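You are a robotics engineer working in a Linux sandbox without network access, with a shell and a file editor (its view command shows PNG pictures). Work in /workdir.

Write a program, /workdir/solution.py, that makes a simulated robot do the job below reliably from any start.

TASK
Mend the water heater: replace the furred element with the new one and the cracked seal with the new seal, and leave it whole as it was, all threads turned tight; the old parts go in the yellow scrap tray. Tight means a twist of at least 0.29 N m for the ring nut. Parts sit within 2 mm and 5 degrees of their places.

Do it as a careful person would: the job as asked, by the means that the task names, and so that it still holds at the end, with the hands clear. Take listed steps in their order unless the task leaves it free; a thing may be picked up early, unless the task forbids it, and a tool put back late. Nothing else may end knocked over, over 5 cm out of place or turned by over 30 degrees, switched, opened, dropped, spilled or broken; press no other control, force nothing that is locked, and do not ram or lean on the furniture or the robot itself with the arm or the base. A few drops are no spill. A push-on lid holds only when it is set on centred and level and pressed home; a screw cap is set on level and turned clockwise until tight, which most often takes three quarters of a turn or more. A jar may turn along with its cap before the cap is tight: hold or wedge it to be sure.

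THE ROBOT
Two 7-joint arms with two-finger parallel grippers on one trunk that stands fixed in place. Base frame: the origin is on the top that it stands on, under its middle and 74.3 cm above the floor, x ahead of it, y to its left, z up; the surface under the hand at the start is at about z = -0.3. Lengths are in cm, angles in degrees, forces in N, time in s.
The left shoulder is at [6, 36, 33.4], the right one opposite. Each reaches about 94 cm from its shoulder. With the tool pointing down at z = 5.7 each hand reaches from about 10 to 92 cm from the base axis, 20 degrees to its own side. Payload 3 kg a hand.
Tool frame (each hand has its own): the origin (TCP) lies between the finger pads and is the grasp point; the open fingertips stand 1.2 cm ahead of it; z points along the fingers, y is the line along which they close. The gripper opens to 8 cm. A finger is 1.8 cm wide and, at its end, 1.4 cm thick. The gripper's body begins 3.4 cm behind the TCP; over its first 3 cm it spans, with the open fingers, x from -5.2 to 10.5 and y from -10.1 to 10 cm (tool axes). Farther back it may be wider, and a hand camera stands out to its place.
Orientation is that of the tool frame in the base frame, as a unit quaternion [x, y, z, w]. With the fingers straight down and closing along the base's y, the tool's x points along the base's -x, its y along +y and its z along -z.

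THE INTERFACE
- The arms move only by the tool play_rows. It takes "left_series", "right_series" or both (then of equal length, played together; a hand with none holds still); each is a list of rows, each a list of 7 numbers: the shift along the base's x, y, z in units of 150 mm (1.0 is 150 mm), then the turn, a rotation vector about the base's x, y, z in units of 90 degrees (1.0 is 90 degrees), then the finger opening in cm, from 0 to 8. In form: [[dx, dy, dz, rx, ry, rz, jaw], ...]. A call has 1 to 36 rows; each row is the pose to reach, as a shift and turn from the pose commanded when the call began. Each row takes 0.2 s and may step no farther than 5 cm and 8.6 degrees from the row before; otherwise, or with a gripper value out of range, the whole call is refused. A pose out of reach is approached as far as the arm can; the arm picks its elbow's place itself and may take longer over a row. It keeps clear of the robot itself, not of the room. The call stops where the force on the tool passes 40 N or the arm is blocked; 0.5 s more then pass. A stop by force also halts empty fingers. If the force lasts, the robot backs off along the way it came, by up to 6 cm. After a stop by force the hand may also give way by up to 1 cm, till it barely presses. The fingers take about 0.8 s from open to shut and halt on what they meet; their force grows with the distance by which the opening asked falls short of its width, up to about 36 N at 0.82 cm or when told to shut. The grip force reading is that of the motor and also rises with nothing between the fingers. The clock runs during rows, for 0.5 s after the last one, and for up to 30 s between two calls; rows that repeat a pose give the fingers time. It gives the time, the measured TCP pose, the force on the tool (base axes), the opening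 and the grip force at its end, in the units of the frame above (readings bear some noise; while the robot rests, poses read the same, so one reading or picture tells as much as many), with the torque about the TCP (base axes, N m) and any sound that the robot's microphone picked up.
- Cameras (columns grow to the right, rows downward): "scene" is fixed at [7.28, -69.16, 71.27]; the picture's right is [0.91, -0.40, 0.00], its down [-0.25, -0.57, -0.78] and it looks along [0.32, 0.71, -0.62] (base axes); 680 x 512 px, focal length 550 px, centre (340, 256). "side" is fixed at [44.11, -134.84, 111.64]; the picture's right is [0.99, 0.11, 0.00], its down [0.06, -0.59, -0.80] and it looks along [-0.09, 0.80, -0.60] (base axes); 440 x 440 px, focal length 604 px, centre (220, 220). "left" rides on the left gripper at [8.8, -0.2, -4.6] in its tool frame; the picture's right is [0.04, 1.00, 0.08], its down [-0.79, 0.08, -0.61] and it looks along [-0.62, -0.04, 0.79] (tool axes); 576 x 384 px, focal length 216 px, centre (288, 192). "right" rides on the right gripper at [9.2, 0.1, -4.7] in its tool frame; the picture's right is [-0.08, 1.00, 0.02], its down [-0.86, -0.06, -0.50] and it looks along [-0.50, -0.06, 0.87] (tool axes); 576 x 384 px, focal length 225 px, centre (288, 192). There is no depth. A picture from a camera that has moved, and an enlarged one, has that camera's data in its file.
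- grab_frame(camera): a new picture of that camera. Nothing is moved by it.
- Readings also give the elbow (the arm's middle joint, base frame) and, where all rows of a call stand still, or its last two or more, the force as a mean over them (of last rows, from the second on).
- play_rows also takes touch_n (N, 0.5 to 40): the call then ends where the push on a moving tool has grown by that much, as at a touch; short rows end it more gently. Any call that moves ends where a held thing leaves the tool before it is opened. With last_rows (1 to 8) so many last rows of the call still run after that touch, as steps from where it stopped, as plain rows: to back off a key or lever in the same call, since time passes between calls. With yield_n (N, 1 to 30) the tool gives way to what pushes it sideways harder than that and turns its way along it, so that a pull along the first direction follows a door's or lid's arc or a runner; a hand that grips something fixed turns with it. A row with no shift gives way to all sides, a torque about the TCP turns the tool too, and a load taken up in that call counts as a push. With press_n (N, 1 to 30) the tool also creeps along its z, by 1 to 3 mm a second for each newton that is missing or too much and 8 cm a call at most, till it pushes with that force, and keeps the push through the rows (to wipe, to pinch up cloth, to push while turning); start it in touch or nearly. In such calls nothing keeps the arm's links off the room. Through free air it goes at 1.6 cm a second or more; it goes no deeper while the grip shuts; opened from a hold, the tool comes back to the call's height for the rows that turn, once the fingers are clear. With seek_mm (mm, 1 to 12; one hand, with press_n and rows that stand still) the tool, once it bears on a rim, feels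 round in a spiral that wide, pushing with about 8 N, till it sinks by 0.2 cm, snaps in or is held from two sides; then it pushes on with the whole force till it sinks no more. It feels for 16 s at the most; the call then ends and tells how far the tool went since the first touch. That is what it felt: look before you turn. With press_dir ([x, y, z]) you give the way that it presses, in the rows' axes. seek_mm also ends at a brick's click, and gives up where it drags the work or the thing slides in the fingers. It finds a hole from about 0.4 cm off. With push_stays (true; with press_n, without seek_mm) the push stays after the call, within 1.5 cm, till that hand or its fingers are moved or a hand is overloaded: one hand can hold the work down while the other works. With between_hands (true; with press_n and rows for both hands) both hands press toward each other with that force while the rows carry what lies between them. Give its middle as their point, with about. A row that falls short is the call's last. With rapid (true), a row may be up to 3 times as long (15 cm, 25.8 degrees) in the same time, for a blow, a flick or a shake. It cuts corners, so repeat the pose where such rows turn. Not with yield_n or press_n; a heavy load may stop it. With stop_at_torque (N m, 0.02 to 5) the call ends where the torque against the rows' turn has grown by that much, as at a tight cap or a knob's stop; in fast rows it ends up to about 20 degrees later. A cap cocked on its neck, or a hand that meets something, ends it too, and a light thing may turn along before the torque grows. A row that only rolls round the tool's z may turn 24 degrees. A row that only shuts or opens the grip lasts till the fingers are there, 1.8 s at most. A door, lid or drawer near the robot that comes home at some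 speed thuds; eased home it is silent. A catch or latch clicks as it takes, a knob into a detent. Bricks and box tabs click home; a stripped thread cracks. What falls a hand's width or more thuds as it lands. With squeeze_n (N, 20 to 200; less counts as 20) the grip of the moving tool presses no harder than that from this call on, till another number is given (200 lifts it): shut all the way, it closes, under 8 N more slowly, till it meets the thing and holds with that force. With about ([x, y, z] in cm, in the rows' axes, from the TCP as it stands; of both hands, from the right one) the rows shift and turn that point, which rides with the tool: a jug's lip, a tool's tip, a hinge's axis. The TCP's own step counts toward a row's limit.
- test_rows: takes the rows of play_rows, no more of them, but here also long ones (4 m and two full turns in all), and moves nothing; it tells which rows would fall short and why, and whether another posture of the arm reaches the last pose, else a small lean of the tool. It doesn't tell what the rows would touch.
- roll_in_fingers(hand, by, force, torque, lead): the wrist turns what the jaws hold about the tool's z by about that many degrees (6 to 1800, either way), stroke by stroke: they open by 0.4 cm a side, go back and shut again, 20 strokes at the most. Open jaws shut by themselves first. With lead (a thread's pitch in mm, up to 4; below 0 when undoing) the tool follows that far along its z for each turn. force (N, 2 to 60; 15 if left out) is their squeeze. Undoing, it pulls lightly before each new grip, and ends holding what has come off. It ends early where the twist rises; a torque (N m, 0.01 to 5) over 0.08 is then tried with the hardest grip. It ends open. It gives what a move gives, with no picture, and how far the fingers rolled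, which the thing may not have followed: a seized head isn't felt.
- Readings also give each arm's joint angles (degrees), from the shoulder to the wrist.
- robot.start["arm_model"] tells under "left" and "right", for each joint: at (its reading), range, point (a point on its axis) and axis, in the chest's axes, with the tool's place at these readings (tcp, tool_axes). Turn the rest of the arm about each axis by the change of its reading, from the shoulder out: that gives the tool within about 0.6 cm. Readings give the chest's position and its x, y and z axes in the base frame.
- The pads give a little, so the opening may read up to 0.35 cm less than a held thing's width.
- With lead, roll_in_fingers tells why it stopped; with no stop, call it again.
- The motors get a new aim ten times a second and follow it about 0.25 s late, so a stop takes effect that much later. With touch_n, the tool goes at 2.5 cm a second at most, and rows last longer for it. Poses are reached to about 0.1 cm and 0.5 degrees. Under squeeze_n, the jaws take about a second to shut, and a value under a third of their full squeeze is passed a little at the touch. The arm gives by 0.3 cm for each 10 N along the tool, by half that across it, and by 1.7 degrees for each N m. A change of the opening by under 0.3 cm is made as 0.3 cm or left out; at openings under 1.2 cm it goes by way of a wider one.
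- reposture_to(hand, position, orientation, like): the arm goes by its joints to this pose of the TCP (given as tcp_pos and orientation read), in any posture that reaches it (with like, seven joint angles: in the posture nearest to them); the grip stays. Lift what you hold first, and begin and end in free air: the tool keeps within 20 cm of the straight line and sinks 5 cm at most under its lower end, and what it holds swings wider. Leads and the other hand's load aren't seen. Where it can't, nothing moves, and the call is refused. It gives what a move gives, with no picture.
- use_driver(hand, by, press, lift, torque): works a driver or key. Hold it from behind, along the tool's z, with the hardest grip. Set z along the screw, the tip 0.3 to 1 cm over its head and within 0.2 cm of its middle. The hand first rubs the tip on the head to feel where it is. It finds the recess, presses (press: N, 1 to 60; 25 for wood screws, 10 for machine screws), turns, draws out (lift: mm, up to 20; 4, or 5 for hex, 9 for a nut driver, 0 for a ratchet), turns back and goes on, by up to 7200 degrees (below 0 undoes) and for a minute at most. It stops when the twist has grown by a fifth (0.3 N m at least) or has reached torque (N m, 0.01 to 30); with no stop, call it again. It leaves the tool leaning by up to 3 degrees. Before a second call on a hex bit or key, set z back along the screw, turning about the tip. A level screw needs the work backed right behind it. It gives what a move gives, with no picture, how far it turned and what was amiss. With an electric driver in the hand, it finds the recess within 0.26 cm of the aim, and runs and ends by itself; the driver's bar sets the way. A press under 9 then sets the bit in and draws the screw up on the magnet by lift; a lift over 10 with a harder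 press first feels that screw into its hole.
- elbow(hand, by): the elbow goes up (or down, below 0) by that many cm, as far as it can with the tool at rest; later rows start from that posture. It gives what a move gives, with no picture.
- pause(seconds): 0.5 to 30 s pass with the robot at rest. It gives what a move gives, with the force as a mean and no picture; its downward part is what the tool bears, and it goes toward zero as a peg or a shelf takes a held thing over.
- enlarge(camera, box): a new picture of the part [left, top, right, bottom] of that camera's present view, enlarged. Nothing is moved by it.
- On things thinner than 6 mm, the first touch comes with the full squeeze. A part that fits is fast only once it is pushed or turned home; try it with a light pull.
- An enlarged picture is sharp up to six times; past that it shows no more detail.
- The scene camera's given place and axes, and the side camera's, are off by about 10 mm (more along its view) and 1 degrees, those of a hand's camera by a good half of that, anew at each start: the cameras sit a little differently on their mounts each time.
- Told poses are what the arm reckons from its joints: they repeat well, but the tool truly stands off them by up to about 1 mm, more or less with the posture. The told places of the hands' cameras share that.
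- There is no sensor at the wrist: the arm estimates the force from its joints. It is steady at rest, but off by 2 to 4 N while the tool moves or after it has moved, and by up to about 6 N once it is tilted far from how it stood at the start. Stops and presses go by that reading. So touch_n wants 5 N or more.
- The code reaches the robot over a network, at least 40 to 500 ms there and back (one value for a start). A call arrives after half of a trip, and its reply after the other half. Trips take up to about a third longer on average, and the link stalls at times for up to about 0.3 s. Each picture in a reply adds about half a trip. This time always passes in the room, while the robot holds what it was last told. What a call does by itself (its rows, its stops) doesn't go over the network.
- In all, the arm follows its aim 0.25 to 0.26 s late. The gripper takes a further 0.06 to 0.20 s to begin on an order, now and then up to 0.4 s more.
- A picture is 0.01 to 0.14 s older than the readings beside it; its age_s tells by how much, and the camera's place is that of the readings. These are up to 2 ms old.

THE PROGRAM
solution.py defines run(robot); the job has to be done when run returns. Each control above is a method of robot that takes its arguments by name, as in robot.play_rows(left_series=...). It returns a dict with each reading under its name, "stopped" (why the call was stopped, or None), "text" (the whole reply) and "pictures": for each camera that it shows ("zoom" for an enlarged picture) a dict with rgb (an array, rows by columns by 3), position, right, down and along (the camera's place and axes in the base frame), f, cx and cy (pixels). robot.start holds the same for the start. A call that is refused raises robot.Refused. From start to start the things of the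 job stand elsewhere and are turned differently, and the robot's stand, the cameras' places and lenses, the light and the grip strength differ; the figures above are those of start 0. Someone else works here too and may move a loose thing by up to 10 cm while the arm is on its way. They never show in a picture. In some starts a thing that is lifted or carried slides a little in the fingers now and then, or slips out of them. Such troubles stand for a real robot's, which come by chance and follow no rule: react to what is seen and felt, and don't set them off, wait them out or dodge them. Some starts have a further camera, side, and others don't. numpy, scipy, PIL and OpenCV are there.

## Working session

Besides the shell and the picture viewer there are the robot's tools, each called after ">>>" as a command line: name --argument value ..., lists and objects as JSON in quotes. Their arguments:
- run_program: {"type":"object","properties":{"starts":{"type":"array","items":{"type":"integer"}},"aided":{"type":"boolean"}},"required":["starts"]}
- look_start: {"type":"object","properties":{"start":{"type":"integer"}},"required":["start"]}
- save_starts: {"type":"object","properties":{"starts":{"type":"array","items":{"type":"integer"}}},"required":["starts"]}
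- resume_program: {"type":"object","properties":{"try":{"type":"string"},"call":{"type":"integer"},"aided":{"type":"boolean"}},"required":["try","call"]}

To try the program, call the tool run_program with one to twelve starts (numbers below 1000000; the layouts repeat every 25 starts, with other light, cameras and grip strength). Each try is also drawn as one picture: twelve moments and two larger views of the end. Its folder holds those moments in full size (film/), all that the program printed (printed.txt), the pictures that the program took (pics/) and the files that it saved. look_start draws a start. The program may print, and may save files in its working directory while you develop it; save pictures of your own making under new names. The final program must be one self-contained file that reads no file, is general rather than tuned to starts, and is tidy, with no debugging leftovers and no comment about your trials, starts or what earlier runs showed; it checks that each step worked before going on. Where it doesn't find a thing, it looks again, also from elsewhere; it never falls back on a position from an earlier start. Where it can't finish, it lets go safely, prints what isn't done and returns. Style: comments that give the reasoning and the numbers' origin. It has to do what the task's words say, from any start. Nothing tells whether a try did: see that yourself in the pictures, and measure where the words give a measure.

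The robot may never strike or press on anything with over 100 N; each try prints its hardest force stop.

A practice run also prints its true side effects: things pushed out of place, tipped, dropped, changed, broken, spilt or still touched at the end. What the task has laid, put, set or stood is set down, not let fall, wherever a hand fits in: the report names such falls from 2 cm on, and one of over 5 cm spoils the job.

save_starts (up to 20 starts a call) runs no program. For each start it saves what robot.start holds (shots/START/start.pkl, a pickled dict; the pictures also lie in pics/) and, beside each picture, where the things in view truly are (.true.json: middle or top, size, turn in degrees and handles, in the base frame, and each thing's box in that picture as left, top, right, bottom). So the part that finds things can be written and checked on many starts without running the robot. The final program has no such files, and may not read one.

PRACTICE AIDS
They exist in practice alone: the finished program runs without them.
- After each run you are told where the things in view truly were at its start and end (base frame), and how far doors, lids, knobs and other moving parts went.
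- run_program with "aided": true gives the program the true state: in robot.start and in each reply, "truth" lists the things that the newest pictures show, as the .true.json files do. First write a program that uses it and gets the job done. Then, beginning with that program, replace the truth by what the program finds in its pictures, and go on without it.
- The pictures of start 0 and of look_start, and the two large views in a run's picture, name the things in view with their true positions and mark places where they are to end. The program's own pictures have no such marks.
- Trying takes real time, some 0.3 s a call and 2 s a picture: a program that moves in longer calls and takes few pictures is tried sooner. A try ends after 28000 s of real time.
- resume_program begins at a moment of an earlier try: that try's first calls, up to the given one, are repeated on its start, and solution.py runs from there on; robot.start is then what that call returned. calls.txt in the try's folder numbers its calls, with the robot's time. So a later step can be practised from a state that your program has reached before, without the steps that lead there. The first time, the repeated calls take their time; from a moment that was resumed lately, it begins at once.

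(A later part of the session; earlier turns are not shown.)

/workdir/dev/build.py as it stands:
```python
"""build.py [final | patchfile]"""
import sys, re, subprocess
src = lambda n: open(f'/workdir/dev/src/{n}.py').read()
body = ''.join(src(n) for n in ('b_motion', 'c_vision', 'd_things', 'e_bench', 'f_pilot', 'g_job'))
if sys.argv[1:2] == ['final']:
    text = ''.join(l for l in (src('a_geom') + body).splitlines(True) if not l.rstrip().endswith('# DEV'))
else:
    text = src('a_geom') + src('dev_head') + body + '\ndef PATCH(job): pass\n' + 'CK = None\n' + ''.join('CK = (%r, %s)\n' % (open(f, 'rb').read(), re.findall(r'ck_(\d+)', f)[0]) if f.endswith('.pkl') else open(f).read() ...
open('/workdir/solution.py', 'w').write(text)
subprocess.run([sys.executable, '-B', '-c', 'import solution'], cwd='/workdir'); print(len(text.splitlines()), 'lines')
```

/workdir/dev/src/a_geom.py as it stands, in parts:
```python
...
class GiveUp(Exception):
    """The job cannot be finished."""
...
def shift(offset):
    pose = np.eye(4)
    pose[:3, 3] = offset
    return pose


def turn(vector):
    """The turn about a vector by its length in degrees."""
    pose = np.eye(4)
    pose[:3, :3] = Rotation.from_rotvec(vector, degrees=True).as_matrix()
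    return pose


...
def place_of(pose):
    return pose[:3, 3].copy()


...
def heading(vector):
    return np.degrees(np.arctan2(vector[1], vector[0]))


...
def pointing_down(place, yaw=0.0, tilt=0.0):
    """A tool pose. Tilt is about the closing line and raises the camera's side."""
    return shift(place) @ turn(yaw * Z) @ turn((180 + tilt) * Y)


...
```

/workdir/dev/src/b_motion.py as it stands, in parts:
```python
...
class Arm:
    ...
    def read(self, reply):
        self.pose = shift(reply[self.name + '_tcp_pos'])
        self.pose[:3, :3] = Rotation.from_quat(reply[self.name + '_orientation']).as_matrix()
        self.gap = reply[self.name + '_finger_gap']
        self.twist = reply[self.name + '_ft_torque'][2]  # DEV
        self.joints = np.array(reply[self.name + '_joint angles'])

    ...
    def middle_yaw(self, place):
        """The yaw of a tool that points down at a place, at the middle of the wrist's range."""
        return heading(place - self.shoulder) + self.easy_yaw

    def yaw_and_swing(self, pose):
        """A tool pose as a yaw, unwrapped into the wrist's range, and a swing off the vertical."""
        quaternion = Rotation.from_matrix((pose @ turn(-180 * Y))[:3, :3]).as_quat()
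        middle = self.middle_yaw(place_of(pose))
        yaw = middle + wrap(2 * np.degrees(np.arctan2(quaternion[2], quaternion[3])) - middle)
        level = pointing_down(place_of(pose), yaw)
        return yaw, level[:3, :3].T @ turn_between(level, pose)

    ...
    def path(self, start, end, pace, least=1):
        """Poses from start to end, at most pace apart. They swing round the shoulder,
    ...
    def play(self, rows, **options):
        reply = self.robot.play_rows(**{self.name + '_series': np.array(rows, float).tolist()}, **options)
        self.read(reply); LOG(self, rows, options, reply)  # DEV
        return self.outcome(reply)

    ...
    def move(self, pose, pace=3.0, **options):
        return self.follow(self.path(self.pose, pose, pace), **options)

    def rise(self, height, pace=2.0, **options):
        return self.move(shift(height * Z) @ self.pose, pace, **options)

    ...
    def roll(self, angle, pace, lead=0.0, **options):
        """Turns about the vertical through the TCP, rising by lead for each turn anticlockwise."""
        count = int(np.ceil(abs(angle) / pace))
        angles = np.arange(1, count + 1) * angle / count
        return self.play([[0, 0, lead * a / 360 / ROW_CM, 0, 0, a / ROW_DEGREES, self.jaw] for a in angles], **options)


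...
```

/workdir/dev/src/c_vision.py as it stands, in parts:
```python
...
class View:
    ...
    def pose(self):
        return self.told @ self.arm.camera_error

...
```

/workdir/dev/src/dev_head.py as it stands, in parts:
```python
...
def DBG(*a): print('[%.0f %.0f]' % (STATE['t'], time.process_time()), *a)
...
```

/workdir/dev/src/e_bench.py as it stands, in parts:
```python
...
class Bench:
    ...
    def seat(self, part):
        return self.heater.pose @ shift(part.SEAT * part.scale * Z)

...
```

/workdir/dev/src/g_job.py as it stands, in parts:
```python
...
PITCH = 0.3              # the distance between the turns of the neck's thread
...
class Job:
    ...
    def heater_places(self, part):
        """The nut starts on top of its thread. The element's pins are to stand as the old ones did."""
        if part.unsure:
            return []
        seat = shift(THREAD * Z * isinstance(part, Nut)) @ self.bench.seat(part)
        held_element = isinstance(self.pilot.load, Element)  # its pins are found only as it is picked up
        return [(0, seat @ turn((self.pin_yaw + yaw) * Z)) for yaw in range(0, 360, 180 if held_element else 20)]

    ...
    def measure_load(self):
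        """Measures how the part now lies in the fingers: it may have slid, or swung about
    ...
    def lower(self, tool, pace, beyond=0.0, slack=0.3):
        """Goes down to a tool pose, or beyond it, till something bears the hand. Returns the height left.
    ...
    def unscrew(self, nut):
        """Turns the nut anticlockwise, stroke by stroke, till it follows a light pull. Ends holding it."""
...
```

```bash
cd /workdir && cat > dev/exp_land2.py <<'E'
def PATCH(job):
    import re
    def land(tool, height):
        arm = job.arm; rng = np.random.default_rng(1)
        arm.move(shift(height * Z) @ tool); job.lower(shift(0.6 * Z) @ tool, 0.3)
        for k in range(60):
            sq = (200, 20)[k % 2]
            if k % 2 == 0: off = np.r_[rng.uniform(-0.1, 0.1, 2), 0]; yaw = rng.uniform(-30, 10)
            t = shift(place_of(tool) + off) @ turn(yaw * Z) @ shift(-place_of(tool)) @ tool
            try:
                arm.move(shift(0.6 * Z) @ t)
                rows = arm.rows(arm.pose, arm.path(arm.pose, shift(-0.8 * Z) @ t, 0.12)[:36])
                r = job.robot.play_rows(**{arm.name + '_series': np.array(rows).tolist()}, touch_n=6, squeeze_n=sq); arm.read(r)
                DBG('  LAND', sq, off.round(2), round(yaw), round(arm.pose[2, 3] - t[2, 3], 2), r[arm.name + '_force'], re.findall(r'limit at \d+|asked', r['stopped'] or ''))
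                with contextlib.suppress(Setback): arm.play([[0] * 7] * 3, squeeze_n=200)
                with contextlib.suppress(Setback): arm.roll(60, 12, PITCH)
                if arm.move(shift((t[2, 3] + 0.6 - arm.pose[2, 3]) * Z) @ arm.pose, 0.1, touch_n=8):
                    DBG('  LAND stuck'); job.bench.nut.pose = shift(0.8 * Z) @ job.bench.seat(job.bench.nut); job.unscrew(job.bench.nut)
                    job.pilot.in_hand = np.linalg.inv(arm.pose) @ job.bench.nut.pose; arm.rise(6, pace=0.5); job.measure_load()
                    want = job.heater_places(job.bench.nut)[0][1]; arm.move(pointing_down(place_of(arm.pose), arm.yaw_and_swing(tool)[0])); job.measure_load()
                    tool = shift(place_of(want - job.bench.nut.pose)) @ arm.pose; arm.move(shift(height * Z) @ tool); job.lower(shift(0.6 * Z) @ tool, 0.3)
            except Setback as s:
                DBG('  LAND setback', s)
        raise GiveUp('done')
    job.land = land; job.withdraw = lambda: None
E
python3 dev/build.py dev/exp_land2.py runs/092_start419/ck_276.pkl
```

```text
1875 lines
```

>>> resume_program --try "092_start419" --call 276 --aided true

```text
start 419: the program ran to its end; ended at 1240 s after 426 calls; force stops 10, the hardest at 146 N; side effects: wj ht nut is still touched; picture: runs/098_start419/film.png
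truly, at the start (base frame, cm): new seal middle [16.1, -20.5, -0.1], turned 161.0 degrees; new element middle [43.6, -19.6, 1.7], turned -141.0 degrees; ring nut middle [26.8, -9.5, 11.9], turned -95.0 degrees; furred element middle [26.8, -9.5, 10.4], turned -95.0 degrees; yellow scrap tray top [24.5, 19.4, -0.2], turned -111.0 degrees; leaflet middle [50.9, 24.4, 12.9], turned -94.0 degrees; element stand middle [27.1, -30.6, 4.2], turned -18.0 degrees
truly, at the end (base frame, cm): new seal middle [26.7, -9.5, 12.1], turned 85.0 degrees; new element middle [26.8, -9.5, 10.5], turned -57.0 degrees; ring nut middle [26.6, -9.4, 13.5], turned -141.0 degrees; furred element middle [30.6, 19.4, 6.1], turned -10.0 degrees; cracked seal middle [19.3, 19.3, 0.3], turned -110.0 degrees; yellow scrap tray top [24.5, 19.4, -0.2], turned -111.0 degrees; element stand middle [27.1, -30.6, 4.2], turned -18.0 degrees; yellow scrap tray middle [24.5, 19.4, 0.9], turned -111.0 degrees; leaflet middle [50.9, 24.4, 12.9], turned -94.0 degrees
Stopped: done. Not done: screw the ring nut on tight; see that the old parts are still in the tray.
[1240 4] end elbow (35.53, 881.5) press None
```

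```bash
cd /workdir && grep LAND runs/098_start419/log.txt | cut -c1-130
```

```text
[555 2]   LAND 200 [0.   0.09 0.  ] -24 -0.3 [2.5, -0.1, -1.2] ['asked']
[565 2]   LAND 20 [0.   0.09 0.  ] -24 -0.24 [2.8, 0.1, 0.1] ['asked']
[574 2]   LAND 200 [ 0.09 -0.04  0.  ] -13 0.19 [-1.2, -2.2, -2.1] ['asked']
[583 2]   LAND 20 [ 0.09 -0.04  0.  ] -13 -0.25 [-3.5, 0.0, 0.3] ['asked']
[588 2]   LAND stuck
[650 2]   LAND 200 [ 0.07 -0.02  0.  ] -8 -0.35 [-0.3, 2.7, 1.9] ['asked']
[654 2]   LAND stuck
[688 2]   LAND 20 [ 0.07 -0.02  0.  ] -8 -0.26 [0.6, -1.7, -0.2] ['asked']
[698 2]   LAND 200 [-0.09  0.05  0.  ] -8 0.44 [3.9, -6.0, -1.2] ['asked']
[705 2]   LAND 20 [-0.09  0.05  0.  ] -8 0.59 [5.5, -6.5, 1.6] ['asked']
[713 2]   LAND 200 [-0.03  0.06  0.  ] -18 0.43 [7.2, -3.5, -0.9] ['asked']
[720 2]   LAND 20 [-0.03  0.06  0.  ] -18 0.52 [5.8, -5.3, -0.1] ['asked']
[729 2]   LAND 200 [-0.01 -0.07  0.  ] -14 -0.07 [4.5, -4.3, -1.1] ['asked']
[739 2]   LAND 20 [-0.01 -0.07  0.  ] -14 -0.16 [2.8, -2.7, 1.0] ['asked']
[748 2]   LAND 200 [-0.06 -0.05  0.  ] 0 -0.23 [3.2, 0.7, -2.7] ['limit at 117']
[758 2]   LAND 20 [-0.06 -0.05  0.  ] 0 0.02 [0.5, 0.5, 1.1] ['asked']
[768 2]   LAND 200 [-0.04 -0.    0.  ] 9 -0.15 [2.1, 0.8, -2.0] ['limit at 48']
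[777 3]   LAND 20 [-0.04 -0.    0.  ] 9 -0.28 [5.1, 4.5, -4.7] ['asked']
[788 3]   LAND 200 [0.09 0.04 0.  ] -8 -0.28 [1.0, 0.9, -1.5] ['asked']
[792 3]   LAND stuck
[826 3]   LAND 20 [0.09 0.04 0.  ] -8 -0.33 [0.7, 0.6, 1.8] ['limit at 146']
[830 3]   LAND stuck
[864 3]   LAND 200 [-0.04 -0.07  0.  ] 9 -0.2 [4.4, 1.2, -0.6] ['asked']
[874 3]   LAND 20 [-0.04 -0.07  0.  ] 9 -0.29 [-5.7, -3.1, 9.8] ['asked']
[882 3]   LAND 200 [ 0.   -0.08  0.  ] -5 0.44 [-0.5, -3.7, 0.4] ['asked']
[889 3]   LAND 20 [ 0.   -0.08  0.  ] -5 0.22 [4.8, -2.6, 0.6] ['asked']
[896 3]   LAND 200 [0.06 0.02 0.  ] 7 0.51 [5.3, -1.9, 1.1] ['asked']
[904 3]   LAND 20 [0.06 0.02 0.  ] 7 0.2 [1.5, -1.7, 1.5] ['asked']
[911 3]   LAND 200 [-0.09  0.01  0.  ] -12 0.42 [4.2, -2.3, -2.6] ['asked']
[919 3]   LAND 20 [-0.09  0.01  0.  ] -12 0.28 [7.2, -3.3, -2.0] ['asked']
[925 3]   LAND 200 [-0.09  0.03  0.  ] 4 0.48 [4.7, -1.7, 0.4] ['asked']
[933 3]   LAND 20 [-0.09  0.03  0.  ] 4 0.32 [4.1, -1.3, -0.8] ['asked']
[940 3]   LAND 200 [ 0.02 -0.05  0.  ] 4 0.29 [2.4, -1.7, -2.1] ['asked']
[948 3]   LAND 20 [ 0.02 -0.05  0.  ] 4 0.42 [2.8, -3.3, -0.5] ['asked']
[955 3]   LAND 200 [0. 0. 0.] 0 0.32 [2.2, -1.3, -1.8] ['asked']
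[962 3]   LAND 20 [0. 0. 0.] 0 0.38 [4.4, -3.4, 0.2] ['asked']
[970 3]   LAND 200 [-0.07  0.06  0.  ] -3 0.28 [2.6, -2.1, -1.8] ['asked']
[977 3]   LAND 20 [-0.07  0.06  0.  ] -3 0.3 [3.6, -2.3, -0.1] ['asked']
[984 3]   LAND 200 [ 0.06 -0.06  0.  ] 2 0.37 [3.6, -0.8, 0.0] ['asked']
[991 3]   LAND 20 [ 0.06 -0.06  0.  ] 2 0.29 [2.2, -1.0, -2.1] ['asked']
[998 3]   LAND 200 [-0.06 -0.08  0.  ] 4 0.37 [2.7, -1.3, -1.0] ['asked']
[1006 3]   LAND 20 [-0.06 -0.08  0.  ] 4 0.3 [3.2, -1.7, -1.2] ['asked']
[1014 3]   LAND 200 [0.07 0.08 0.  ] -11 0.24 [1.1, -2.8, -1.2] ['asked']
[1021 3]   LAND 20 [0.07 0.08 0.  ] -11 0.32 [2.8, -4.2, -0.6] ['asked']
[1028 3]   LAND 200 [-0.05 -0.1   0.  ] -4 0.44 [3.4, -1.2, 2.2] ['asked']
[1035 3]   LAND 20 [-0.05 -0.1   0.  ] -4 0.31 [2.5, -2.2, -1.0] ['asked']
[1043 3]   LAND 200 [0.04 0.07 0.  ] -19 0.22 [2.7, -2.2, 1.2] ['asked']
[1047 3]   LAND stuck
[1116 4]   LAND 20 [0.04 0.07 0.  ] -19 -0.3 [1.2, -1.3, 0.9] ['asked']
[1126 4]   LAND 200 [-0.06  0.03  0.  ] 2 -0.21 [1.4, -1.5, 0.1] ['asked']
[1134 4]   LAND 20 [-0.06  0.03  0.  ] 2 0.47 [2.6, -1.6, -1.2] ['asked']
[1142 4]   LAND 200 [ 0.09 -0.07  0.  ] -11 0.26 [1.4, -2.2, 0.5] ['asked']
[1149 4]   LAND 20 [ 0.09 -0.07  0.  ] -11 0.38 [2.4, -3.1, -0.6] ['asked']
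[1156 4]   LAND 200 [ 0.08 -0.02  0.  ] -6 0.29 [2.3, -1.4, -0.7] ['asked']
[1163 4]   LAND 20 [ 0.08 -0.02  0.  ] -6 0.34 [0.8, -4.7, 0.3] ['asked']
[1170 4]   LAND 200 [-0.1   0.03  0.  ] 7 0.4 [5.2, -2.9, 0.4] ['limit at 41']
[1178 4]   LAND 20 [-0.1   0.03  0.  ] 7 0.37 [5.9, -1.7, -0.3] ['asked']
[1185 4]   LAND 200 [0.07 0.08 0.  ] -4 0.2 [2.9, -2.7, -0.3] ['asked']
[1192 4]   LAND 20 [0.07 0.08 0.  ] -4 0.35 [3.3, -1.2, -1.4] ['asked']
[1200 4]   LAND 200 [-0.05  0.05  0.  ] -22 0.22 [1.6, -3.8, 0.5] ['asked']
[1207 4]   LAND 20 [-0.05  0.05  0.  ] -22 0.36 [2.6, -2.6, 0.2] ['asked']
[1214 4]   LAND 200 [ 0.07 -0.09  0.  ] 3 0.41 [3.6, -4.4, 0.2] ['asked']
[1222 4]   LAND 20 [ 0.07 -0.09  0.  ] 3 0.25 [1.8, -3.4, -0.3] ['asked']
[1229 4]   LAND 200 [-0.07 -0.02  0.  ] -17 0.29 [4.3, -2.7, 0.7] ['asked']
[1236 4]   LAND 20 [-0.07 -0.02  0.  ] -17 0.35 [3.1, -4.1, -0.4] ['asked']
```

```bash
cd /workdir && cat dev/src/f_pilot.py; cat dev/src/dev_head.py | cut -c1-240
```

```text
# ----------------------------------------------------------------------------
# Getting about. One arm works at a time, with the other raised out of its way.
# That is the right arm wherever it can reach, since the wall cramps the left.
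# ----------------------------------------------------------------------------

SKY = 38.0         # a hand at this height clears the leaflet, the tallest thing on the bench
HUB = (35.0, 0.0)  # midway between the arms, the mast and the leaflet, a hand has room to turn round
FOREARM = 5.4      # its radius
CARRY = 1.5        # cm a row: a third of the speed at which an element that lands on its foot would topple
# Margins to keep: a part and what it rests on are measured to a millimetre, the rest to about half a centimetre.
NARROW, AMPLE = 0.1, 0.6

# A way to grip a part or to set it down: the poses that the tool and the part then have.
Choice = namedtuple('Choice', 'cost arm tool place label')


class Pilot:
    """Chooses where a hand can work without touching anything, and takes it there."""

    def __init__(self, robot, bench):
        self.bench = bench
        self.arms = [Arm(robot, 'right'), Arm(robot, 'left')]
        self.load, self.in_hand = None, None  # the part that the hand holds, and its pose in the tool frame
        self.tried = []                       # the tool poses from which the present step has been attempted

    def use(self, arm):
        """Makes an arm the working one. The other points ahead, above the working wrist's highest reach."""
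        for other in self.arms:
            if other is not arm and not other.parked:
                other.rise(max(0, SKY - other.pose[2, 3]), pace=4)
                other.straighten()
                other.move(self.ready_pose(other), pace=4)
                other.straighten()
                other.move(pointing_down(other.shoulder + (40, 0, 50), tilt=-70), pace=4)
                other.parked = True
        if arm.parked:
            arm.parked = False
            arm.move(self.ready_pose(arm), pace=4)
        self.arm = arm

    @staticmethod
    def ready_pose(arm):
        """Straight ahead of the shoulder, so that the elbow stays in line as it folds back to park."""
        return pointing_down((arm.shoulder[0] + 44, 0.9 * arm.shoulder[1], SKY))

    def obstacles(self, arm, without=None):
        """The bench, all on it, and the shoulders: the working one swings about, the idle one lies across."""
        shoulders = [(Solid.drum(13, -12, 12) if other is arm else Solid.box((-7, -12.5, -12), (7, 12.5, 27)))
                     .at(shift(other.shoulder)) for other in self.arms]
        return [Solid([Z], [self.bench.level]), SIDE_WALL] + self.bench.solids_but(self.load, without) + shoulders

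    def crowding(self, part, choice, margin, forearm, solids):
        """What it costs to work so near to things; infinite where the hand would come within a margin of one."""
        arm, tool = choice.arm, choice.tool
        middle = carry(choice.place, part.middle * Z)
        hand, fingers = carry(tool, arm.body_points), carry(tool, arm.finger_points(part.opening))
        groups = [np.r_[hand, hand[::2] + HOVER * Z], fingers, fingers + 0.7 * Z, forearm,
                  np.linspace(place_of(tool @ arm.mount) + CLOSE * Z, middle + Z, 30),
                  np.r_[np.linspace(middle - 15 * Z, middle + 15 * Z, 120),
                        np.linspace(place_of(choice.place), 2 * middle - place_of(choice.place), 40)]]
        distances = np.array([solid.distance(np.concatenate(groups)) for solid in solids])
        starts = np.cumsum([0] + [len(group) for group in groups[:-1]])
        body, tips, flanks, links, sight, core = np.minimum.reduceat(distances, starts, axis=1).T
        apart = core > 0  # neither the part itself nor what it rests on
        links = links[:-len(self.arms)]  # the robot itself keeps the forearm off the shoulders
        if min(body.min(), tips.min()) < NARROW or body[apart].min() < margin or links.min() < FOREARM + margin:
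            return np.inf
        return (3 * max(0, 3 - body[apart].min()) ** 2 + 20 * max(0, 0.9 - flanks[apart].min()) ** 2
                + 15 * (sight[apart].min() < 0))

    def staleness(self, tool):
        """What has gone wrong from one pose is better tried with the hand turned, and better still elsewhere."""
        near = [pose for pose in self.tried if length(place_of(pose - tool)) < 6]
        return sum(3 + 3 * (length(turn_between(pose, tool)) < 25) for pose in near)

    def rank(self, part, choices, margin=AMPLE):
        """Yields the choices that are in reach and clear, the best first."""
        queue = []
        for arm in self.arms:
            own = [choice for choice in choices if choice.arm is arm]
            if not own:
                continue
            solids = self.obstacles(arm, part if isinstance(part, Seal) else None)  # a finger goes inside a seal
            for choice, joints, forearm, spare in zip(own, *arm.postures([choice.tool for choice in own])):
                roll = abs(joints[6] - arm.joint_ranges[6].mean())
                if spare > 2:  # of the wrist's 165 degrees each way, the controller's choice of elbow may take 30
                    strain = 0.5 * max(0, 20 - spare) + roll / 100 + max(0, roll - 130) + 15 * (arm.name == 'left')
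                    cost = choice.cost + strain + self.staleness(choice.tool)
                    queue.append((cost, len(queue), choice, (forearm, solids)))
        heapq.heapify(queue)
        while queue:  # clearances take time, so they are worked out only for choices that come to the top
            cost, order, choice, unchecked = heapq.heappop(queue)
            if unchecked:
                heapq.heappush(queue, (cost + self.crowding(part, choice, margin, *unchecked), order, choice, None))
            elif cost < np.inf:
                yield choice._replace(cost=cost)

    def placings(self, part, arm, in_hand, places):
        """Yields the ways for an arm that holds a part so to set it on one of the places, the best first."""
        grip = np.linalg.inv(in_hand)
        # Where it is to lean or lie, it is turned about its axis till the fingers close level.
        spins = [turn((side - heading(grip[:, 1])) * Z) for side in (-90, 90)]
        places = [(cost, place @ spin) for cost, place in places
                  for spin in (spins if lean(place) > 5 else [np.eye(4)])]
        choices = [Choice(cost, arm, place @ grip, place, None) for cost, place in places]
        return self.rank(part, [choice for choice in choices if lean(choice.tool) > 105])

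    def pickings(self, part, places, margin):
        """Yields the ways to grip a part from which the same hand can set it on one of the places."""
        choices = [Choice(cost, arm, tool, part.pose, label)
                   for cost, label, tool in part.grasps() for arm in self.arms]
        leads_there = {}
        for choice in self.rank(part, choices, margin):
            key = choice.arm, choice.label
            if key not in leads_there:
                in_hand = np.linalg.inv(choice.tool) @ part.pose
                leads_there[key] = any(self.placings(part, choice.arm, in_hand, places))
            if leads_there[key]:
                yield choice

    def bulk(self):
        """Points all over the hand and its load, in the tool frame, and how low the load would hang if it swung."""
        held = carry(self.in_hand, self.load.hull) if self.load else np.zeros((1, 3))
        return np.r_[self.arm.body_points, self.arm.finger_points(self.arm.jaw), held], length(held[:, ::2]).max()

    def room(self, poses):
        """For each tool pose, how near the hand, its load or the forearm comes to anything."""
        points = self.bulk()[0]
        hands, forearms = np.array([carry(pose, points) for pose in poses]), self.arm.postures(poses)[1]
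        things = [solid for solid in self.bench.solids_but(self.load) if solid not in ROBOT_SOLIDS]
        return np.min([solid.distance(hands).min(axis=1) for solid in self.obstacles(self.arm)]
                      + [solid.distance(forearms).min(axis=1) - FOREARM for solid in things], axis=0)

    def through(self, stops, pace):
        """The poses of a way through some stops, the first included."""
        return stops[:1] + [pose for leg in zip(stops, stops[1:]) for pose in self.arm.path(*leg, pace)]

    def detours(self, start, end, turning_place=None):
        """Yields the stops of ways from one pose to another. A hand that leans far
        sweeps less room if it stands up to turn round, so that is tried too."""
        ends = [start, end]
        upright = [pointing_down(place_of(pose), self.arm.yaw_and_swing(pose)[0]) for pose in ends]
        for first, last in [ends, upright] if min(map(lean, ends)) < 155 else [ends]:
            between = [shift(turning_place - place_of(pose)) @ pose for pose in (first, last) if turning_place]
            yield [start, first, *between, last, end]

    def low_crossings(self, goal):
        """Yields the poses of ways that carry the load low over the bare bench, where it does least harm
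        if it slips. The hand turns all along the way, or else only in its second or its first half."""
        arm, bench = self.arm, self.bench
        points, hang = self.bulk()
        solids = [Solid([Z], [bench.level])] + bench.solids_but(self.load)
        track = bench.bare_track(self.load, place_of(arm.pose), place_of(goal), arm.shoulder)
        marks = np.r_[0, np.cumsum(length(np.diff(track, axis=0)))]
        directness = (length(track[-1] - track[0]) + 1) / (marks[-1] + 1)
        for (before, after), stops in itertools.product(((0, 0), (1, 0), (0, 1)), self.detours(arm.pose, goal)):
            turning = self.through(stops, CARRY * directness * (1 + before + after))
            poses = np.array([arm.pose] * len(turning) * before + turning + [goal] * len(turning) * after)
            for axis in (0, 1):
                poses[:, axis, 3] = np.interp(np.linspace(0, marks[-1], len(poses)), marks, track[:, axis])
            hands = np.array([np.r_[carry(pose, points), [place_of(pose) - hang * Z]] for pose in poses])
            heights = poses[:, 2, 3] + np.max([solid.rise_over(hands, 2.5).max(axis=1) for solid in solids], axis=0)
            rows_apart = np.abs(np.arange(len(poses))[:, None] - np.arange(len(poses)))
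            poses[:, 2, 3] = (heights - 2.5 * np.maximum(0, rows_apart - 1)).max(axis=1)  # it climbs a row early
            if heights.max() < SKY:
                yield list(poses)

    def high_crossings(self, goal):
        """Yields the poses of level ways from over the tool's place to over a goal, the lowest first."""
        arm, bench = self.arm, self.bench
        points, hang = self.bulk()
        hang = max(hang, *(pose[2, 3] - carry(pose, points)[:, 2].min() for pose in (arm.pose, goal)))
        # From the height of a standing element, which someone may have moved into the way, to over the leaflet.
        for by_hub, height in itertools.product((False, True), bench.level + hang + np.arange(14.5, 36, 3.5)):
            first, last = (shift(max(0, height - pose[2, 3]) * Z) @ pose for pose in (arm.pose, goal))
            for stops in self.detours(first, last, by_hub and (*HUB, max(first[2, 3], last[2, 3]))):
                yield self.through(stops, 2.5 if self.load else 4)

    def routes(self, goal):
        """Yields clear ways to a pose: straight up, across, and straight down. The cramped ones come last."""
        arm, cramped = self.arm, []
        if length((goal - arm.pose)[:2, 3]) < 2 and length(turn_between(arm.pose, goal)) < 10:
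            yield arm.path(arm.pose, goal, 2.5)
        here, there = self.room([arm.pose, goal]) - 0.2  # no way can be roomier than its ends
        keep_low = self.load and all(thing.found for thing in self.bench.loose_things())
        for across in itertools.chain(self.low_crossings(goal) if keep_low else (), self.high_crossings(goal)):
            route = arm.path(arm.pose, across[0], 2.5) + across[1:] + arm.path(across[-1], goal, 2.5)
            room = self.room(across[::2])
            lack = (np.maximum(0, np.clip(there, 0, 1.5) - room) ** 3).sum()
            if not lack:
                if self.load: DBG('   route', len(cramped), len(route), [np.round(place_of(p)).astype(int).tolist() for p in route[::len(route) // 7 + 1]])  # DEV
                yield route
            elif room.min() > min(0, here):
                cramped.append((lack, route))
        for cost, route in sorted(cramped, key=lambda entry: entry[0]): DBG('   cramped', round(cost, 1), [np.round(place_of(p)).astype(int).tolist() for p in route[::len(route) // 7 + 1]]); break  # DEV
        if not cramped: DBG('   no route', np.round(place_of(goal)), round(here, 1), round(there, 1))  # DEV
        yield from (route for _, route in sorted(cramped, key=lambda entry: entry[0]))

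    def travel(self, tool, height=0.0):
        """Goes to a height over a tool pose. Returns False if the robot says that it cannot get there and down."""
        above = shift(height * Z) @ tool
        for route in itertools.islice(self.routes(above), 3):
            if self.arm.can_follow(route + self.arm.path(above, tool, 3)):
                self.arm.follow(route)
                return True
        return False


# ----------------------------------------------------------------------------
# Finding things
# ----------------------------------------------------------------------------

# Places of the right hand's camera, and yaws of its tool, from which it overlooks all that the arms
# reach. Between them the first four see every side of the heater and of the leaflet.
# The rest serve for looking again from elsewhere.
STATIONS = [((26, -16, 55), 0), ((26, 12, 55), 0), ((41, 14, 58), 180), ((54, -10, 52), 180),
            ((44, -30, 46), 120), ((40, 0, 46), 90), ((38, 18, 46), 30), ((22, 0, 42), 0)]


class Scout:
    """Finds things with the working hand's camera, and keeps what is known of the bench up to date."""

    def __init__(self, pilot, bench):
        self.pilot, self.bench = pilot, bench

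    def tour(self):
        """Yields a whole picture from each station in reach. The camera looks 15 degrees off the vertical."""
        if not self.pilot.load:
            self.pilot.use(self.pilot.arms[0])
        arm = self.pilot.arm
        for place, yaw in STATIONS:
            tool = pointing_down((0, 0, 0), yaw, lean(arm.mount) - 15)
            if self.pilot.travel(shift(place - place_of(tool @ arm.mount)) @ tool):
                arm.straighten()
                yield look(arm)

    def explore(self):
        """The first look round. The heater comes first, since it serves to calibrate the camera."""
        bench, views = self.bench, []
        self.pilot.arm.rise(max(0, SKY - self.pilot.arm.pose[2, 3]))  # nothing is known yet, so keep above it all
        for view in self.tour():
            views.append(view)
            if len(views) >= 4 and self.find_heater(views[-4:]):
                break
        else:
            raise GiveUp('the heater is nowhere to be seen')
        for thing in (bench.leaflet, bench.wall):
            self.find(thing, views)
        self.calibrate()
        self.survey(bench.loose_things(), views[1:4])

    def find_heater(self, views):
        heater = self.bench.heater
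        self.pilot.arm.camera_error, heater.size, heater.pose, heater.found = np.eye(4), np.ones(3), None, False
        poses, reach = next(self.bench.haunts(heater))
        return self.measure_heater(sweep(heater.shape, poses, views, reach, heater.step)[:10], views)

    def measure_heater(self, poses, views):
        """Takes the best fit from some guesses, if the views bear it out. Returns whether they do.
        A camera that sits far aside sets its views at odds; then the fit begins again from seats all round."""
        bench, heater, arm = self.bench, self.bench.heater, self.pilot.arm
        fits, known_error = [self.fit_heater(pose, views) for pose in poses], arm.camera_error
        for offset in [*0.8 * spokes(6), *1.6 * spokes(10), None]:
            sighting, camera_error = max(fits, key=lambda each: each[0].shares.mean())
            if offset is None or (sighting.shares.min() > SEEN and sighting.shares.mean() > SURE):
                break
            arm.camera_error = shift(offset)
            frame = sweep(bench.heater_shape(), [sighting.pose @ grown(heater.size)], views, 2, 0.5)[0]
            fits.append(self.fit_heater(frame @ grown(1 / heater.size), views))
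        DBG('  heater', np.round([each[0].shares.mean() for each in fits], 2))  # DEV
        if sighting.shares.mean() <= SEEN:
            arm.camera_error = known_error
            return False
        heater.accept(sighting)
        arm.camera_error, bench.level = camera_error, heater.pose[2, 3]
        return True

    def fit_heater(self, pose, views):
        """Fits the heater's pose and size, and how the camera truly sits: about 0.5 cm and 0.5 degrees off."""
        def guess(numbers):
            camera_error = self.pilot.arm.camera_error @ shift(numbers[7:10]) @ turn(numbers[10:])
            return nudged(pose, numbers), self.bench.heater.size * (1 + numbers[6]), camera_error

        def to_cameras(numbers):
            better, size, camera_error = guess(numbers)
            return np.linalg.inv([view.told @ camera_error for view in views]) @ better @ grown(size)

        spreads = (1, 1, 0.6, 0, 0, 5, 0.04, 0.4, 0.4, 0.7, 0.5, 0.5, 0.5)
        numbers, shares = fit(self.bench.heater_shape(), views, to_cameras, spreads, np.geomspace(1.4, 0.1, 12))
        better, size, camera_error = guess(numbers)
        return Sighting(better, size, shares), camera_error

    def calibrate(self):
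        """Looks at the heater from all round. It is bolted down, so the views agree on it only once
        the camera's seat is known. They come nearer as its place grows surer."""
        bench, arm, views = self.bench, self.pilot.arm, []
        for yaw, tilt, height in ((70, 10, 20), (-10, 25, 12), (120, 0, 7), (40, 0, 12), (-60, 0, 6),
                                  (-130, -10, 9), (-100, 20, 20)):
            neck = carry(bench.heater.frame, SEAL_SEAT * Z)
            facing = arm.middle_yaw(neck) + np.sign(arm.easy_yaw) * yaw
            self.pilot.travel(pointing_down(neck + height * Z, facing, tilt))
            views.append(look(arm, bench.heater_shape(), bench.heater.frame))
            agree = len(views) > 1 and self.measure_heater([bench.heater.pose], views)
        arm.straighten()
        if not agree:
            raise Setback('the views of the heater do not agree')
        arm.calibrated = True
        if not bench.parts:
            bench.stock()
            bench.old_element.find_pins(views)

    def survey(self, things, views=()):
        """Goes round the stations till each thing has been seen where it was or, once there are
        four views to search, found anew."""
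        views, missing = list(views), list(things)
        for view in self.tour():
            views.append(view)
            missing = [thing for thing in missing if not (thing.found and thing.shows_in(view))]
            DBG('  survey', len(views), [thing.name for thing in missing])  # DEV
            if len(views) >= 4:
                missing.sort(key=lambda thing: not thing.found)  # a dropped part must not claim its twin's place
                for thing in missing:
                    thing.found = False
                missing = [thing for thing in missing if not self.find(thing, views[-4:])]
            if not missing:
                return

    def find(self, thing, views):
        """Searches the views for a thing, away from all that is already found."""
        suspects = []
        for poses, reach in self.bench.haunts(thing):
            fresh = self.search(thing, views, poses, reach)
            DBG('  find', thing.name, reach, [(round(c, 2), np.round(place_of(s.pose)).tolist()) for c, s in sorted(fresh, key=lambda e: -e[0])[:3]])  # DEV
            suspects += fresh
            # The heater is so rich in edges that no match on it ends the search.
            if reach > 2 and any(score > (SEEN + SURE) / 2 for score, _ in fresh):
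                break
        for score, sighting in sorted(suspects, key=lambda suspect: -suspect[0])[:3]:
            if isinstance(thing, Part) and score > LIKELY:
                self.confirm(thing, sighting, views)
            elif score > SEEN:
                thing.accept(sighting)
            if thing.found:
                break
        return thing.found

    def search(self, thing, views, poses, reach):
        """Rows of score and sighting for the best matches within reach of the poses."""
        taken = self.bench.solids_but(thing) if reach > 2 else []
        if taken and thing.twin and thing.twin.found:  # it would draw every frame to itself
            taken.append(Solid.drum(2, -1, 5).at(shift(place_of(thing.twin.pose))))
        frames = sweep(thing.shape, [pose @ grown(thing.size) for pose in poses], views, reach, thing.step, taken)
        sightings = [thing.measure(frame @ grown(1 / thing.size), views, 2.5 * thing.step) for frame in frames[:8]]
        return [(mostly(sighting.shares) - thing.doubt(sighting.pose, taken), sighting) for sighting in sightings
                if taken or not self.bench.sunk(thing, sighting.pose)]

    def confirm(self, part, sighting, views):
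        """A part is small, so it takes an enlarged picture to be sure of it: from here, or else from
        where it showed best."""
        arm, bench = self.pilot.arm, self.bench
        for tool in (None, views[sighting.shares.argmax()].told @ np.linalg.inv(arm.mount)):
            if tool is None or (length(place_of(tool - arm.pose)) > 1 and self.pilot.travel(tool)):
                seen = part.locate(views + [bench.close_up(arm, part, sighting.pose)], [sighting.pose])
                if seen and not bench.sunk(part, part.pose):
                    bench.settle(part)
                    return
        part.found = False
        part.missed_at.append(place_of(sighting.pose))
import pickle, sys, time, traceback
DATA = []; TRUTH = {}; STATE = {'t': 0, 'all': False, 'n': 0}
def DBG(*a): print('[%.0f %.0f]' % (STATE['t'], time.process_time()), *a)
def LOG(arm, rows, options, reply):
    odd = [l for l in reply['text'].split('\n') if 'reach' in l or 'sound' in l or 'heard' in l or 'leant' in l]
    if options or odd or reply['stopped'] or STATE['all']:
        DBG('     ', arm.name[0], reply[arm.name + '_tcp_pos'], 'F', reply[arm.name + '_force'], 'T', arm.twist, 'gap', arm.gap, reply[arm.name + '_finger_force'], np.round(arm.joints).astype(int), list(options.values()), (reply['stopped'] 
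def SNAP(view, picture):
    if 'on' not in STATE: return
    small = {k: v for k, v in picture.items() if k != 'rgb'}; small['jpg'] = cv2.imencode('.jpg', np.asarray(picture['rgb'])[:, :, ::-1], [cv2.IMWRITE_JPEG_QUALITY, 97])[1]
    DATA.append(dict(tag='t%.0f' % STATE['t'], hand=view.arm.name, pic=small, tool=view.arm.pose.copy(), gap=view.arm.gap, T=dict(TRUTH), E=view.arm.camera_error.copy(), fits=[]))
def CHECK(thing, sighting, note=''):
    if 'on' not in STATE: return
    if DATA: DATA[-1]['fits'].append((thing.name, sighting.pose @ grown(sighting.size)))
    t = TRUTH.get({'heater': 'home', 'scrap tray': 'yellow scrap tray'}.get(thing.name, thing.name)); err = ''
    if t:
        c = carry(sighting.pose, np.array([9.8 * sighting.size[0], 0, 0]) if thing.name == 'leaflet' else (11.8 * sighting.size[0] if thing.name == 'heater' else thing.middle) * Z)
        err = 'ERR %s tilt %s dyaw %.1f' % (np.round(c - t.get('centre', t.get('top')), 2), t.get('tilt'), wrap(heading(sighting.pose[:3, 0]) - t['yaw'] - 90, 180))
    DBG('  saw#%d' % (len(DATA) - 1), thing.name, note, np.round(place_of(sighting.pose), 2), 'lean %.1f yaw %.1f' % (lean(sighting.pose), heading(sighting.pose[:3, 0])), 's %.3f' % sighting.size[0], np.round(sighting.shares, 2), err)
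class Spy:
    def __init__(s, robot):
        s.robot, s.start, s.Refused = robot, robot.start, robot.Refused; s.note(robot.start)
        if not all(n in s.start.get('pictures', {}) for n in ('left', 'right')):
            s.start = dict(s.start); s.start['pictures'] = {n: robot.grab_frame(camera=n)['pictures'][n] for n in ('left', 'right')}
    def note(s, r):
        STATE['t'] = r.get('time', STATE['t'])
        if 'left_elbow' in r and STATE['n']: STATE['ey'] = max(STATE.get('ey', (0, 0)), (r['left_elbow'][1], STATE['t']))
        for l in r.get('text', '').split('\n'):
            if 'hardest press' in l: STATE['press'] = l[-6:]
        for t in r.get('truth') or []:
            if 'centre' in t or 'top' in t and 'tray' in t['name']: TRUTH[t['name']] = t
            if t['name'] == 'ring nut' and 'centre' in t: TRUTH.setdefault('home', t)
        return r
    def __getattr__(s, name):
        def call(**kw): STATE['n'] += 1; return s.note(getattr(s.robot, name)(**kw))
        return call
def ALL(job): b = job.bench; return [b.heater, b.leaflet, b.wall, b.tray, b.stand] + b.parts
def CHECKPOINT(job, name):
    if 'on' not in STATE or not job.bench.parts: return
    pickle.dump(dict(step=name, things={t.name: (t.pose, t.size, t.found) for t in ALL(job)}, stack=[t.name for t in job.bench.stack], level=job.bench.level, pin=job.pin_yaw, scale=job.bench.nut.scale, arm=job.arm.name, load=job.pilot.load 
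        arms={a.name: dict(camera_error=a.camera_error, calibrated=a.calibrated, parked=a.parked, jaw=a.jaw) for a in job.pilot.arms}), open('ck_%d.pkl' % STATE['n'], 'wb'))
def RESTORE(job, blob, n):
    c = pickle.loads(blob); b = job.bench; STATE['step'] = c['step']; STATE['n'] = n; TRUTH.update(c['truth'])
    b.heater.pose, b.heater.size = np.eye(4), np.full(3, c['scale']); b.stock(); by = {t.name: t for t in ALL(job)}
    for k, v in c['things'].items(): by[k].pose, by[k].size, by[k].found = v
    b.stack = [by[k] for k in c['stack']]; b.level = c['level']; job.pin_yaw = c['pin']; job.pilot.load = by.get(c['load']); job.pilot.in_hand = c['in_hand']
    for a in job.pilot.arms:
        a.__dict__.update(c['arms'][a.name])
        if a.name == c['arm']: job.pilot.arm = a
```

```bash
cd /workdir && cat > dev/exp_land3.py <<'E'
def PATCH(job):
    import re
    def land(tool, height):
        arm, nut, pilot = job.arm, job.bench.nut, job.pilot; rng = np.random.default_rng(2)
        want = job.heater_places(nut)[0][1]; mid = arm.middle_yaw(place_of(want))
        for k in range(40):
            off = np.r_[rng.uniform(-0.08, 0.08, 2), 0]; yaw = rng.uniform(-100, 100)
            try:
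                arm.move(shift(place_of(arm.pose)) @ turn((mid + yaw - arm.yaw_and_swing(arm.pose)[0]) * Z) @ shift(-place_of(arm.pose)) @ arm.pose)
                for _ in range(2):
                    job.measure_load()
                    t = shift(place_of(want) + off) @ turn(heading(nut.pose[:3, 0]) * Z) @ np.linalg.inv(pilot.in_hand)
                    if not _: arm.move(shift(height * Z) @ t)
                tr = TRUTH['ring nut']; rel = np.array(tr['centre']) - place_of(arm.pose); tilt = tr.get('tilt')
                arm.move(shift(height * Z) @ t); job.lower(shift(0.6 * Z) @ t, 0.3)
                job.robot.enlarge(camera=arm.name, box=[200, 150, 380, 330]); tr = TRUTH['ring nut']
                err = (np.array(tr['centre']) - TRUTH['home']['centre'])
                rows = arm.rows(arm.pose, arm.path(arm.pose, shift(-0.8 * Z) @ t, 0.12)[:36])
                r = job.robot.play_rows(**{arm.name + '_series': np.array(rows).tolist()}, touch_n=6); arm.read(r)
                DBG('  LAND', err.round(2), tr.get('tilt'), 'yaw', round(yaw), round(tr['yaw']), 'left', round(arm.pose[2, 3] - t[2, 3], 2), r[arm.name + '_force'], r[arm.name + '_ft_torque'], re.findall(r'limit at \d+|asked', r['stopped'] or ''))
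                nut.pose = want; job.unscrew(nut)
                pilot.in_hand = np.linalg.inv(arm.pose) @ nut.pose; arm.rise(height - 0.8, pace=0.5)
            except Setback as s:
                DBG('  LAND setback', s); break
        raise GiveUp('done')
    job.land = land; job.withdraw = lambda: None
E
python3 dev/build.py dev/exp_land3.py runs/092_start419/ck_276.pkl
```

```text
1876 lines
```

>>> resume_program --try "092_start419" --call 276 --aided true

```text
start 419: the program ran to its end; ended at 2413 s after 915 calls; force stops 16, the hardest at 120 N; side effects: wj ht nut is still touched; picture: runs/099_start419/film.png
truly, at the start (base frame, cm): new seal middle [16.1, -20.5, -0.1], turned 161.0 degrees; new element middle [43.6, -19.6, 1.7], turned -141.0 degrees; ring nut middle [26.8, -9.5, 11.9], turned -95.0 degrees; furred element middle [26.8, -9.5, 10.4], turned -95.0 degrees; yellow scrap tray top [24.5, 19.4, -0.2], turned -111.0 degrees; leaflet middle [50.9, 24.4, 12.9], turned -94.0 degrees; element stand middle [27.1, -30.6, 4.2], turned -18.0 degrees
truly, at the end (base frame, cm): new seal middle [26.8, -9.6, 12.0], turned 78.0 degrees; new element middle [26.8, -9.5, 10.4], turned -91.0 degrees; ring nut middle [26.8, -9.6, 19.9], turned 4.0 degrees; furred element middle [30.6, 19.4, 6.1], turned -10.0 degrees; cracked seal middle [19.3, 19.3, 0.3], turned -110.0 degrees; yellow scrap tray top [24.5, 19.4, -0.2], turned -111.0 degrees; element stand middle [27.1, -30.6, 4.2], turned -18.0 degrees; yellow scrap tray middle [24.5, 19.4, 0.9], turned -111.0 degrees; leaflet middle [50.9, 24.4, 12.9], turned -94.0 degrees
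Stopped: done. Not done: screw the ring nut on tight; see that the old parts are still in the tray.
[2413 14] end elbow (35.52, 531.8) press None
```

```bash
cd /workdir && grep LAND runs/099_start419/log.txt | cut -c1-150
```

```text
[558 2]   LAND [ 0.  -0.1  1.9] 1 yaw 63 -123 left -0.27 [-0.9, -0.6, 0.7] [0.27, -0.07, -0.06] ['limit at 120']
[592 2]   LAND [ 0.  -0.1  1.8] 1 yaw 46 173 left -0.22 [2.8, 0.4, -1.0] [0.13, 0.22, -0.09] ['asked']
[646 3]   LAND [ 0.  -0.2  1.8] 1 yaw -45 19 left -0.13 [1.1, 0.9, 0.5] [-0.01, -0.08, 0.0] ['asked']
[680 3]   LAND [ 0.  -0.1  1.8] 0 yaw -70 -162 left -0.26 [0.1, -1.1, 0.9] [0.37, 0.23, 0.07] ['asked']
[729 4]   LAND [-0.1 -0.1  1.8] 1 yaw -15 -78 left -0.31 [2.8, -0.3, -2.1] [0.11, 0.21, 0.01] ['asked']
[778 4]   LAND [ 0.  -0.1  1.8] 1 yaw 37 68 left -0.26 [1.2, 0.9, -0.3] [-0.11, 0.04, -0.08] ['asked']
[831 4]   LAND [ 0.1 -0.2  1.9] 1 yaw -31 148 left -0.22 [3.8, 0.7, -0.7] [-0.05, 0.46, -0.29] ['asked']
[879 4]   LAND [0.1 0.  1.8] 1 yaw 55 -55 left -0.31 [-0.5, -1.2, 0.8] [0.27, -0.01, 0.09] ['asked']
[937 4]   LAND [ 0.  -0.1  1.8] 1 yaw -6 50 left -0.29 [1.7, 1.5, 0.9] [0.1, 0.16, -0.04] ['asked']
[987 5]   LAND [ 0.  -0.2  1.8] 1 yaw -79 -140 left -0.29 [1.6, 4.9, -1.0] [-0.12, 0.3, 0.06] ['asked']
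[1091 5]   LAND [0.  0.  1.8] 0 yaw 36 -28 left -0.29 [-0.2, -1.7, -0.2] [0.24, 0.04, 0.01] ['asked']
[1178 6]   LAND [ 0.1 -0.1  1.8] 0 yaw -19 64 left -0.33 [-5.4, 0.3, 4.9] [-0.24, -0.65, -0.01] ['asked']
[1233 6]   LAND [ 0.1 -0.1  1.8] 1 yaw 72 -112 left -0.28 [3.3, 1.2, -0.2] [-0.01, 0.24, -0.16] ['asked']
[1292 6]   LAND [ 0.1 -0.1  1.8] 0 yaw 23 17 left -0.28 [1.0, -0.2, 3.3] [0.13, 0.02, 0.11] ['asked']
[1340 6]   LAND [ 0.1 -0.1  1.9] 1 yaw 39 162 left -0.33 [1.8, -1.5, -0.1] [0.1, 0.3, -0.02] ['asked']
[1409 7]   LAND [ 0.  -0.1  1.8] 1 yaw -57 -145 left -0.26 [0.0, -0.8, 0.3] [0.2, 0.01, 0.03] ['asked']
[1440 7]   LAND [ 0.1 -0.1  1.8] 0 yaw 40 142 left -0.26 [-0.7, 3.0, 2.2] [0.07, 0.05, -0.11] ['asked']
[1472 7]   LAND [0.1 0.  1.8] 0 yaw 67 103 left -0.34 [1.1, 0.7, 1.1] [0.2, 0.21, 0.03] ['asked']
[1508 8]   LAND [ 0.  -0.1  1.8] 1 yaw 18 11 left -0.35 [1.2, -2.1, 1.2] [0.24, 0.09, -0.11] ['asked']
[1561 8]   LAND [ 0.  -0.2  1.7] 1 yaw -61 -159 left -0.27 [0.5, 0.3, 2.1] [-0.14, -0.13, -0.01] ['asked']
[1608 8]   LAND [ 0.  -0.2  1.8] 1 yaw 21 -28 left -0.29 [2.9, -1.1, 0.9] [0.36, 0.24, 0.01] ['asked']
[1657 8]   LAND [ 0.1 -0.1  1.9] 0 yaw 67 -11 left -0.18 [4.2, 2.8, -1.9] [0.17, 0.41, -0.05] ['asked']
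[1692 9]   LAND [ 0.  -0.1  1.9] 0 yaw -2 97 left -0.33 [4.8, 1.9, -0.3] [0.16, -0.05, -0.01] ['asked']
[1747 9]   LAND [ 0.1 -0.1  1.8] 1 yaw 87 -63 left -0.25 [0.2, 0.2, 0.9] [0.06, 0.05, 0.05] ['asked']
[1799 9]   LAND [ 0.1 -0.1  1.8] 1 yaw 23 70 left -0.29 [3.0, 0.2, 0.8] [0.19, 0.29, 0.1] ['asked']
[1834 10]   LAND [ 0.  -0.1  1.8] 1 yaw -55 -92 left -0.29 [1.3, -1.3, 0.3] [0.24, 0.07, -0.01] ['asked']
[1869 10]   LAND [ 0.1 -0.1  1.9] 0 yaw -92 68 left -0.31 [-0.9, -2.4, 1.6] [0.22, -0.27, 0.07] ['asked']
[1898 10]   LAND [ 0.  -0.1  1.8] 0 yaw 57 17 left -0.29 [1.0, -1.1, 0.0] [0.33, 0.2, 0.01] ['asked']
[1936 10]   LAND [-0.1 -0.1  1.9] 1 yaw -98 168 left -0.17 [2.2, 0.9, -1.0] [0.08, 0.27, 0.02] ['asked']
[1968 11]   LAND [ 0.  -0.1  1.9] 0 yaw -89 -39 left -0.28 [0.4, -0.2, 1.2] [0.01, 0.09, 0.1] ['asked']
[2001 12]   LAND [ 0.1 -0.2  1.8] 0 yaw -36 174 left -0.32 [2.6, 1.1, 1.0] [0.02, 0.37, -0.13] ['asked']
[2034 12]   LAND [ 0.  -0.2  1.9] 1 yaw -27 40 left -0.34 [1.5, 0.7, -0.3] [0.06, 0.11, -0.02] ['asked']
[2068 12]   LAND [ 0.  -0.2  1.8] 0 yaw -70 78 left -0.39 [1.1, 5.0, -0.6] [-0.03, 0.15, -0.1] ['asked']
[2100 12]   LAND [ 0.  -0.2  1.8] 0 yaw -40 -71 left -0.14 [4.6, 0.7, 1.0] [0.24, 0.03, 0.19] ['asked']
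[2147 13]   LAND [ 0.1 -0.1  1.8] 0 yaw 82 112 left -0.33 [2.3, -0.8, 1.4] [0.24, 0.16, 0.08] ['asked']
[2185 13]   LAND [ 0.1 -0.1  1.8] 1 yaw -58 -57 left -0.31 [0.2, 2.5, 0.4] [0.38, 0.15, 0.04] ['asked']
[2237 13]   LAND [-0.1  0.   1.8] 1 yaw -87 108 left -0.31 [1.6, -0.2, 0.4] [0.02, 0.12, 0.03] ['asked']
[2298 13]   LAND [ 0.1 -0.1  1.9] 1 yaw 34 159 left -0.31 [1.1, -1.1, -0.9] [0.31, 0.03, 0.1] ['asked']
[2347 13]   LAND [0.1 0.  1.8] 1 yaw 59 -31 left -0.32 [2.0, 0.4, -0.7] [0.09, 0.14, 0.02] ['asked']
[2383 14]   LAND [0.  0.  1.9] 0 yaw 23 -118 left -0.31 [-0.2, -0.7, -0.7] [0.25, -0.09, -0.01] ['asked']
```

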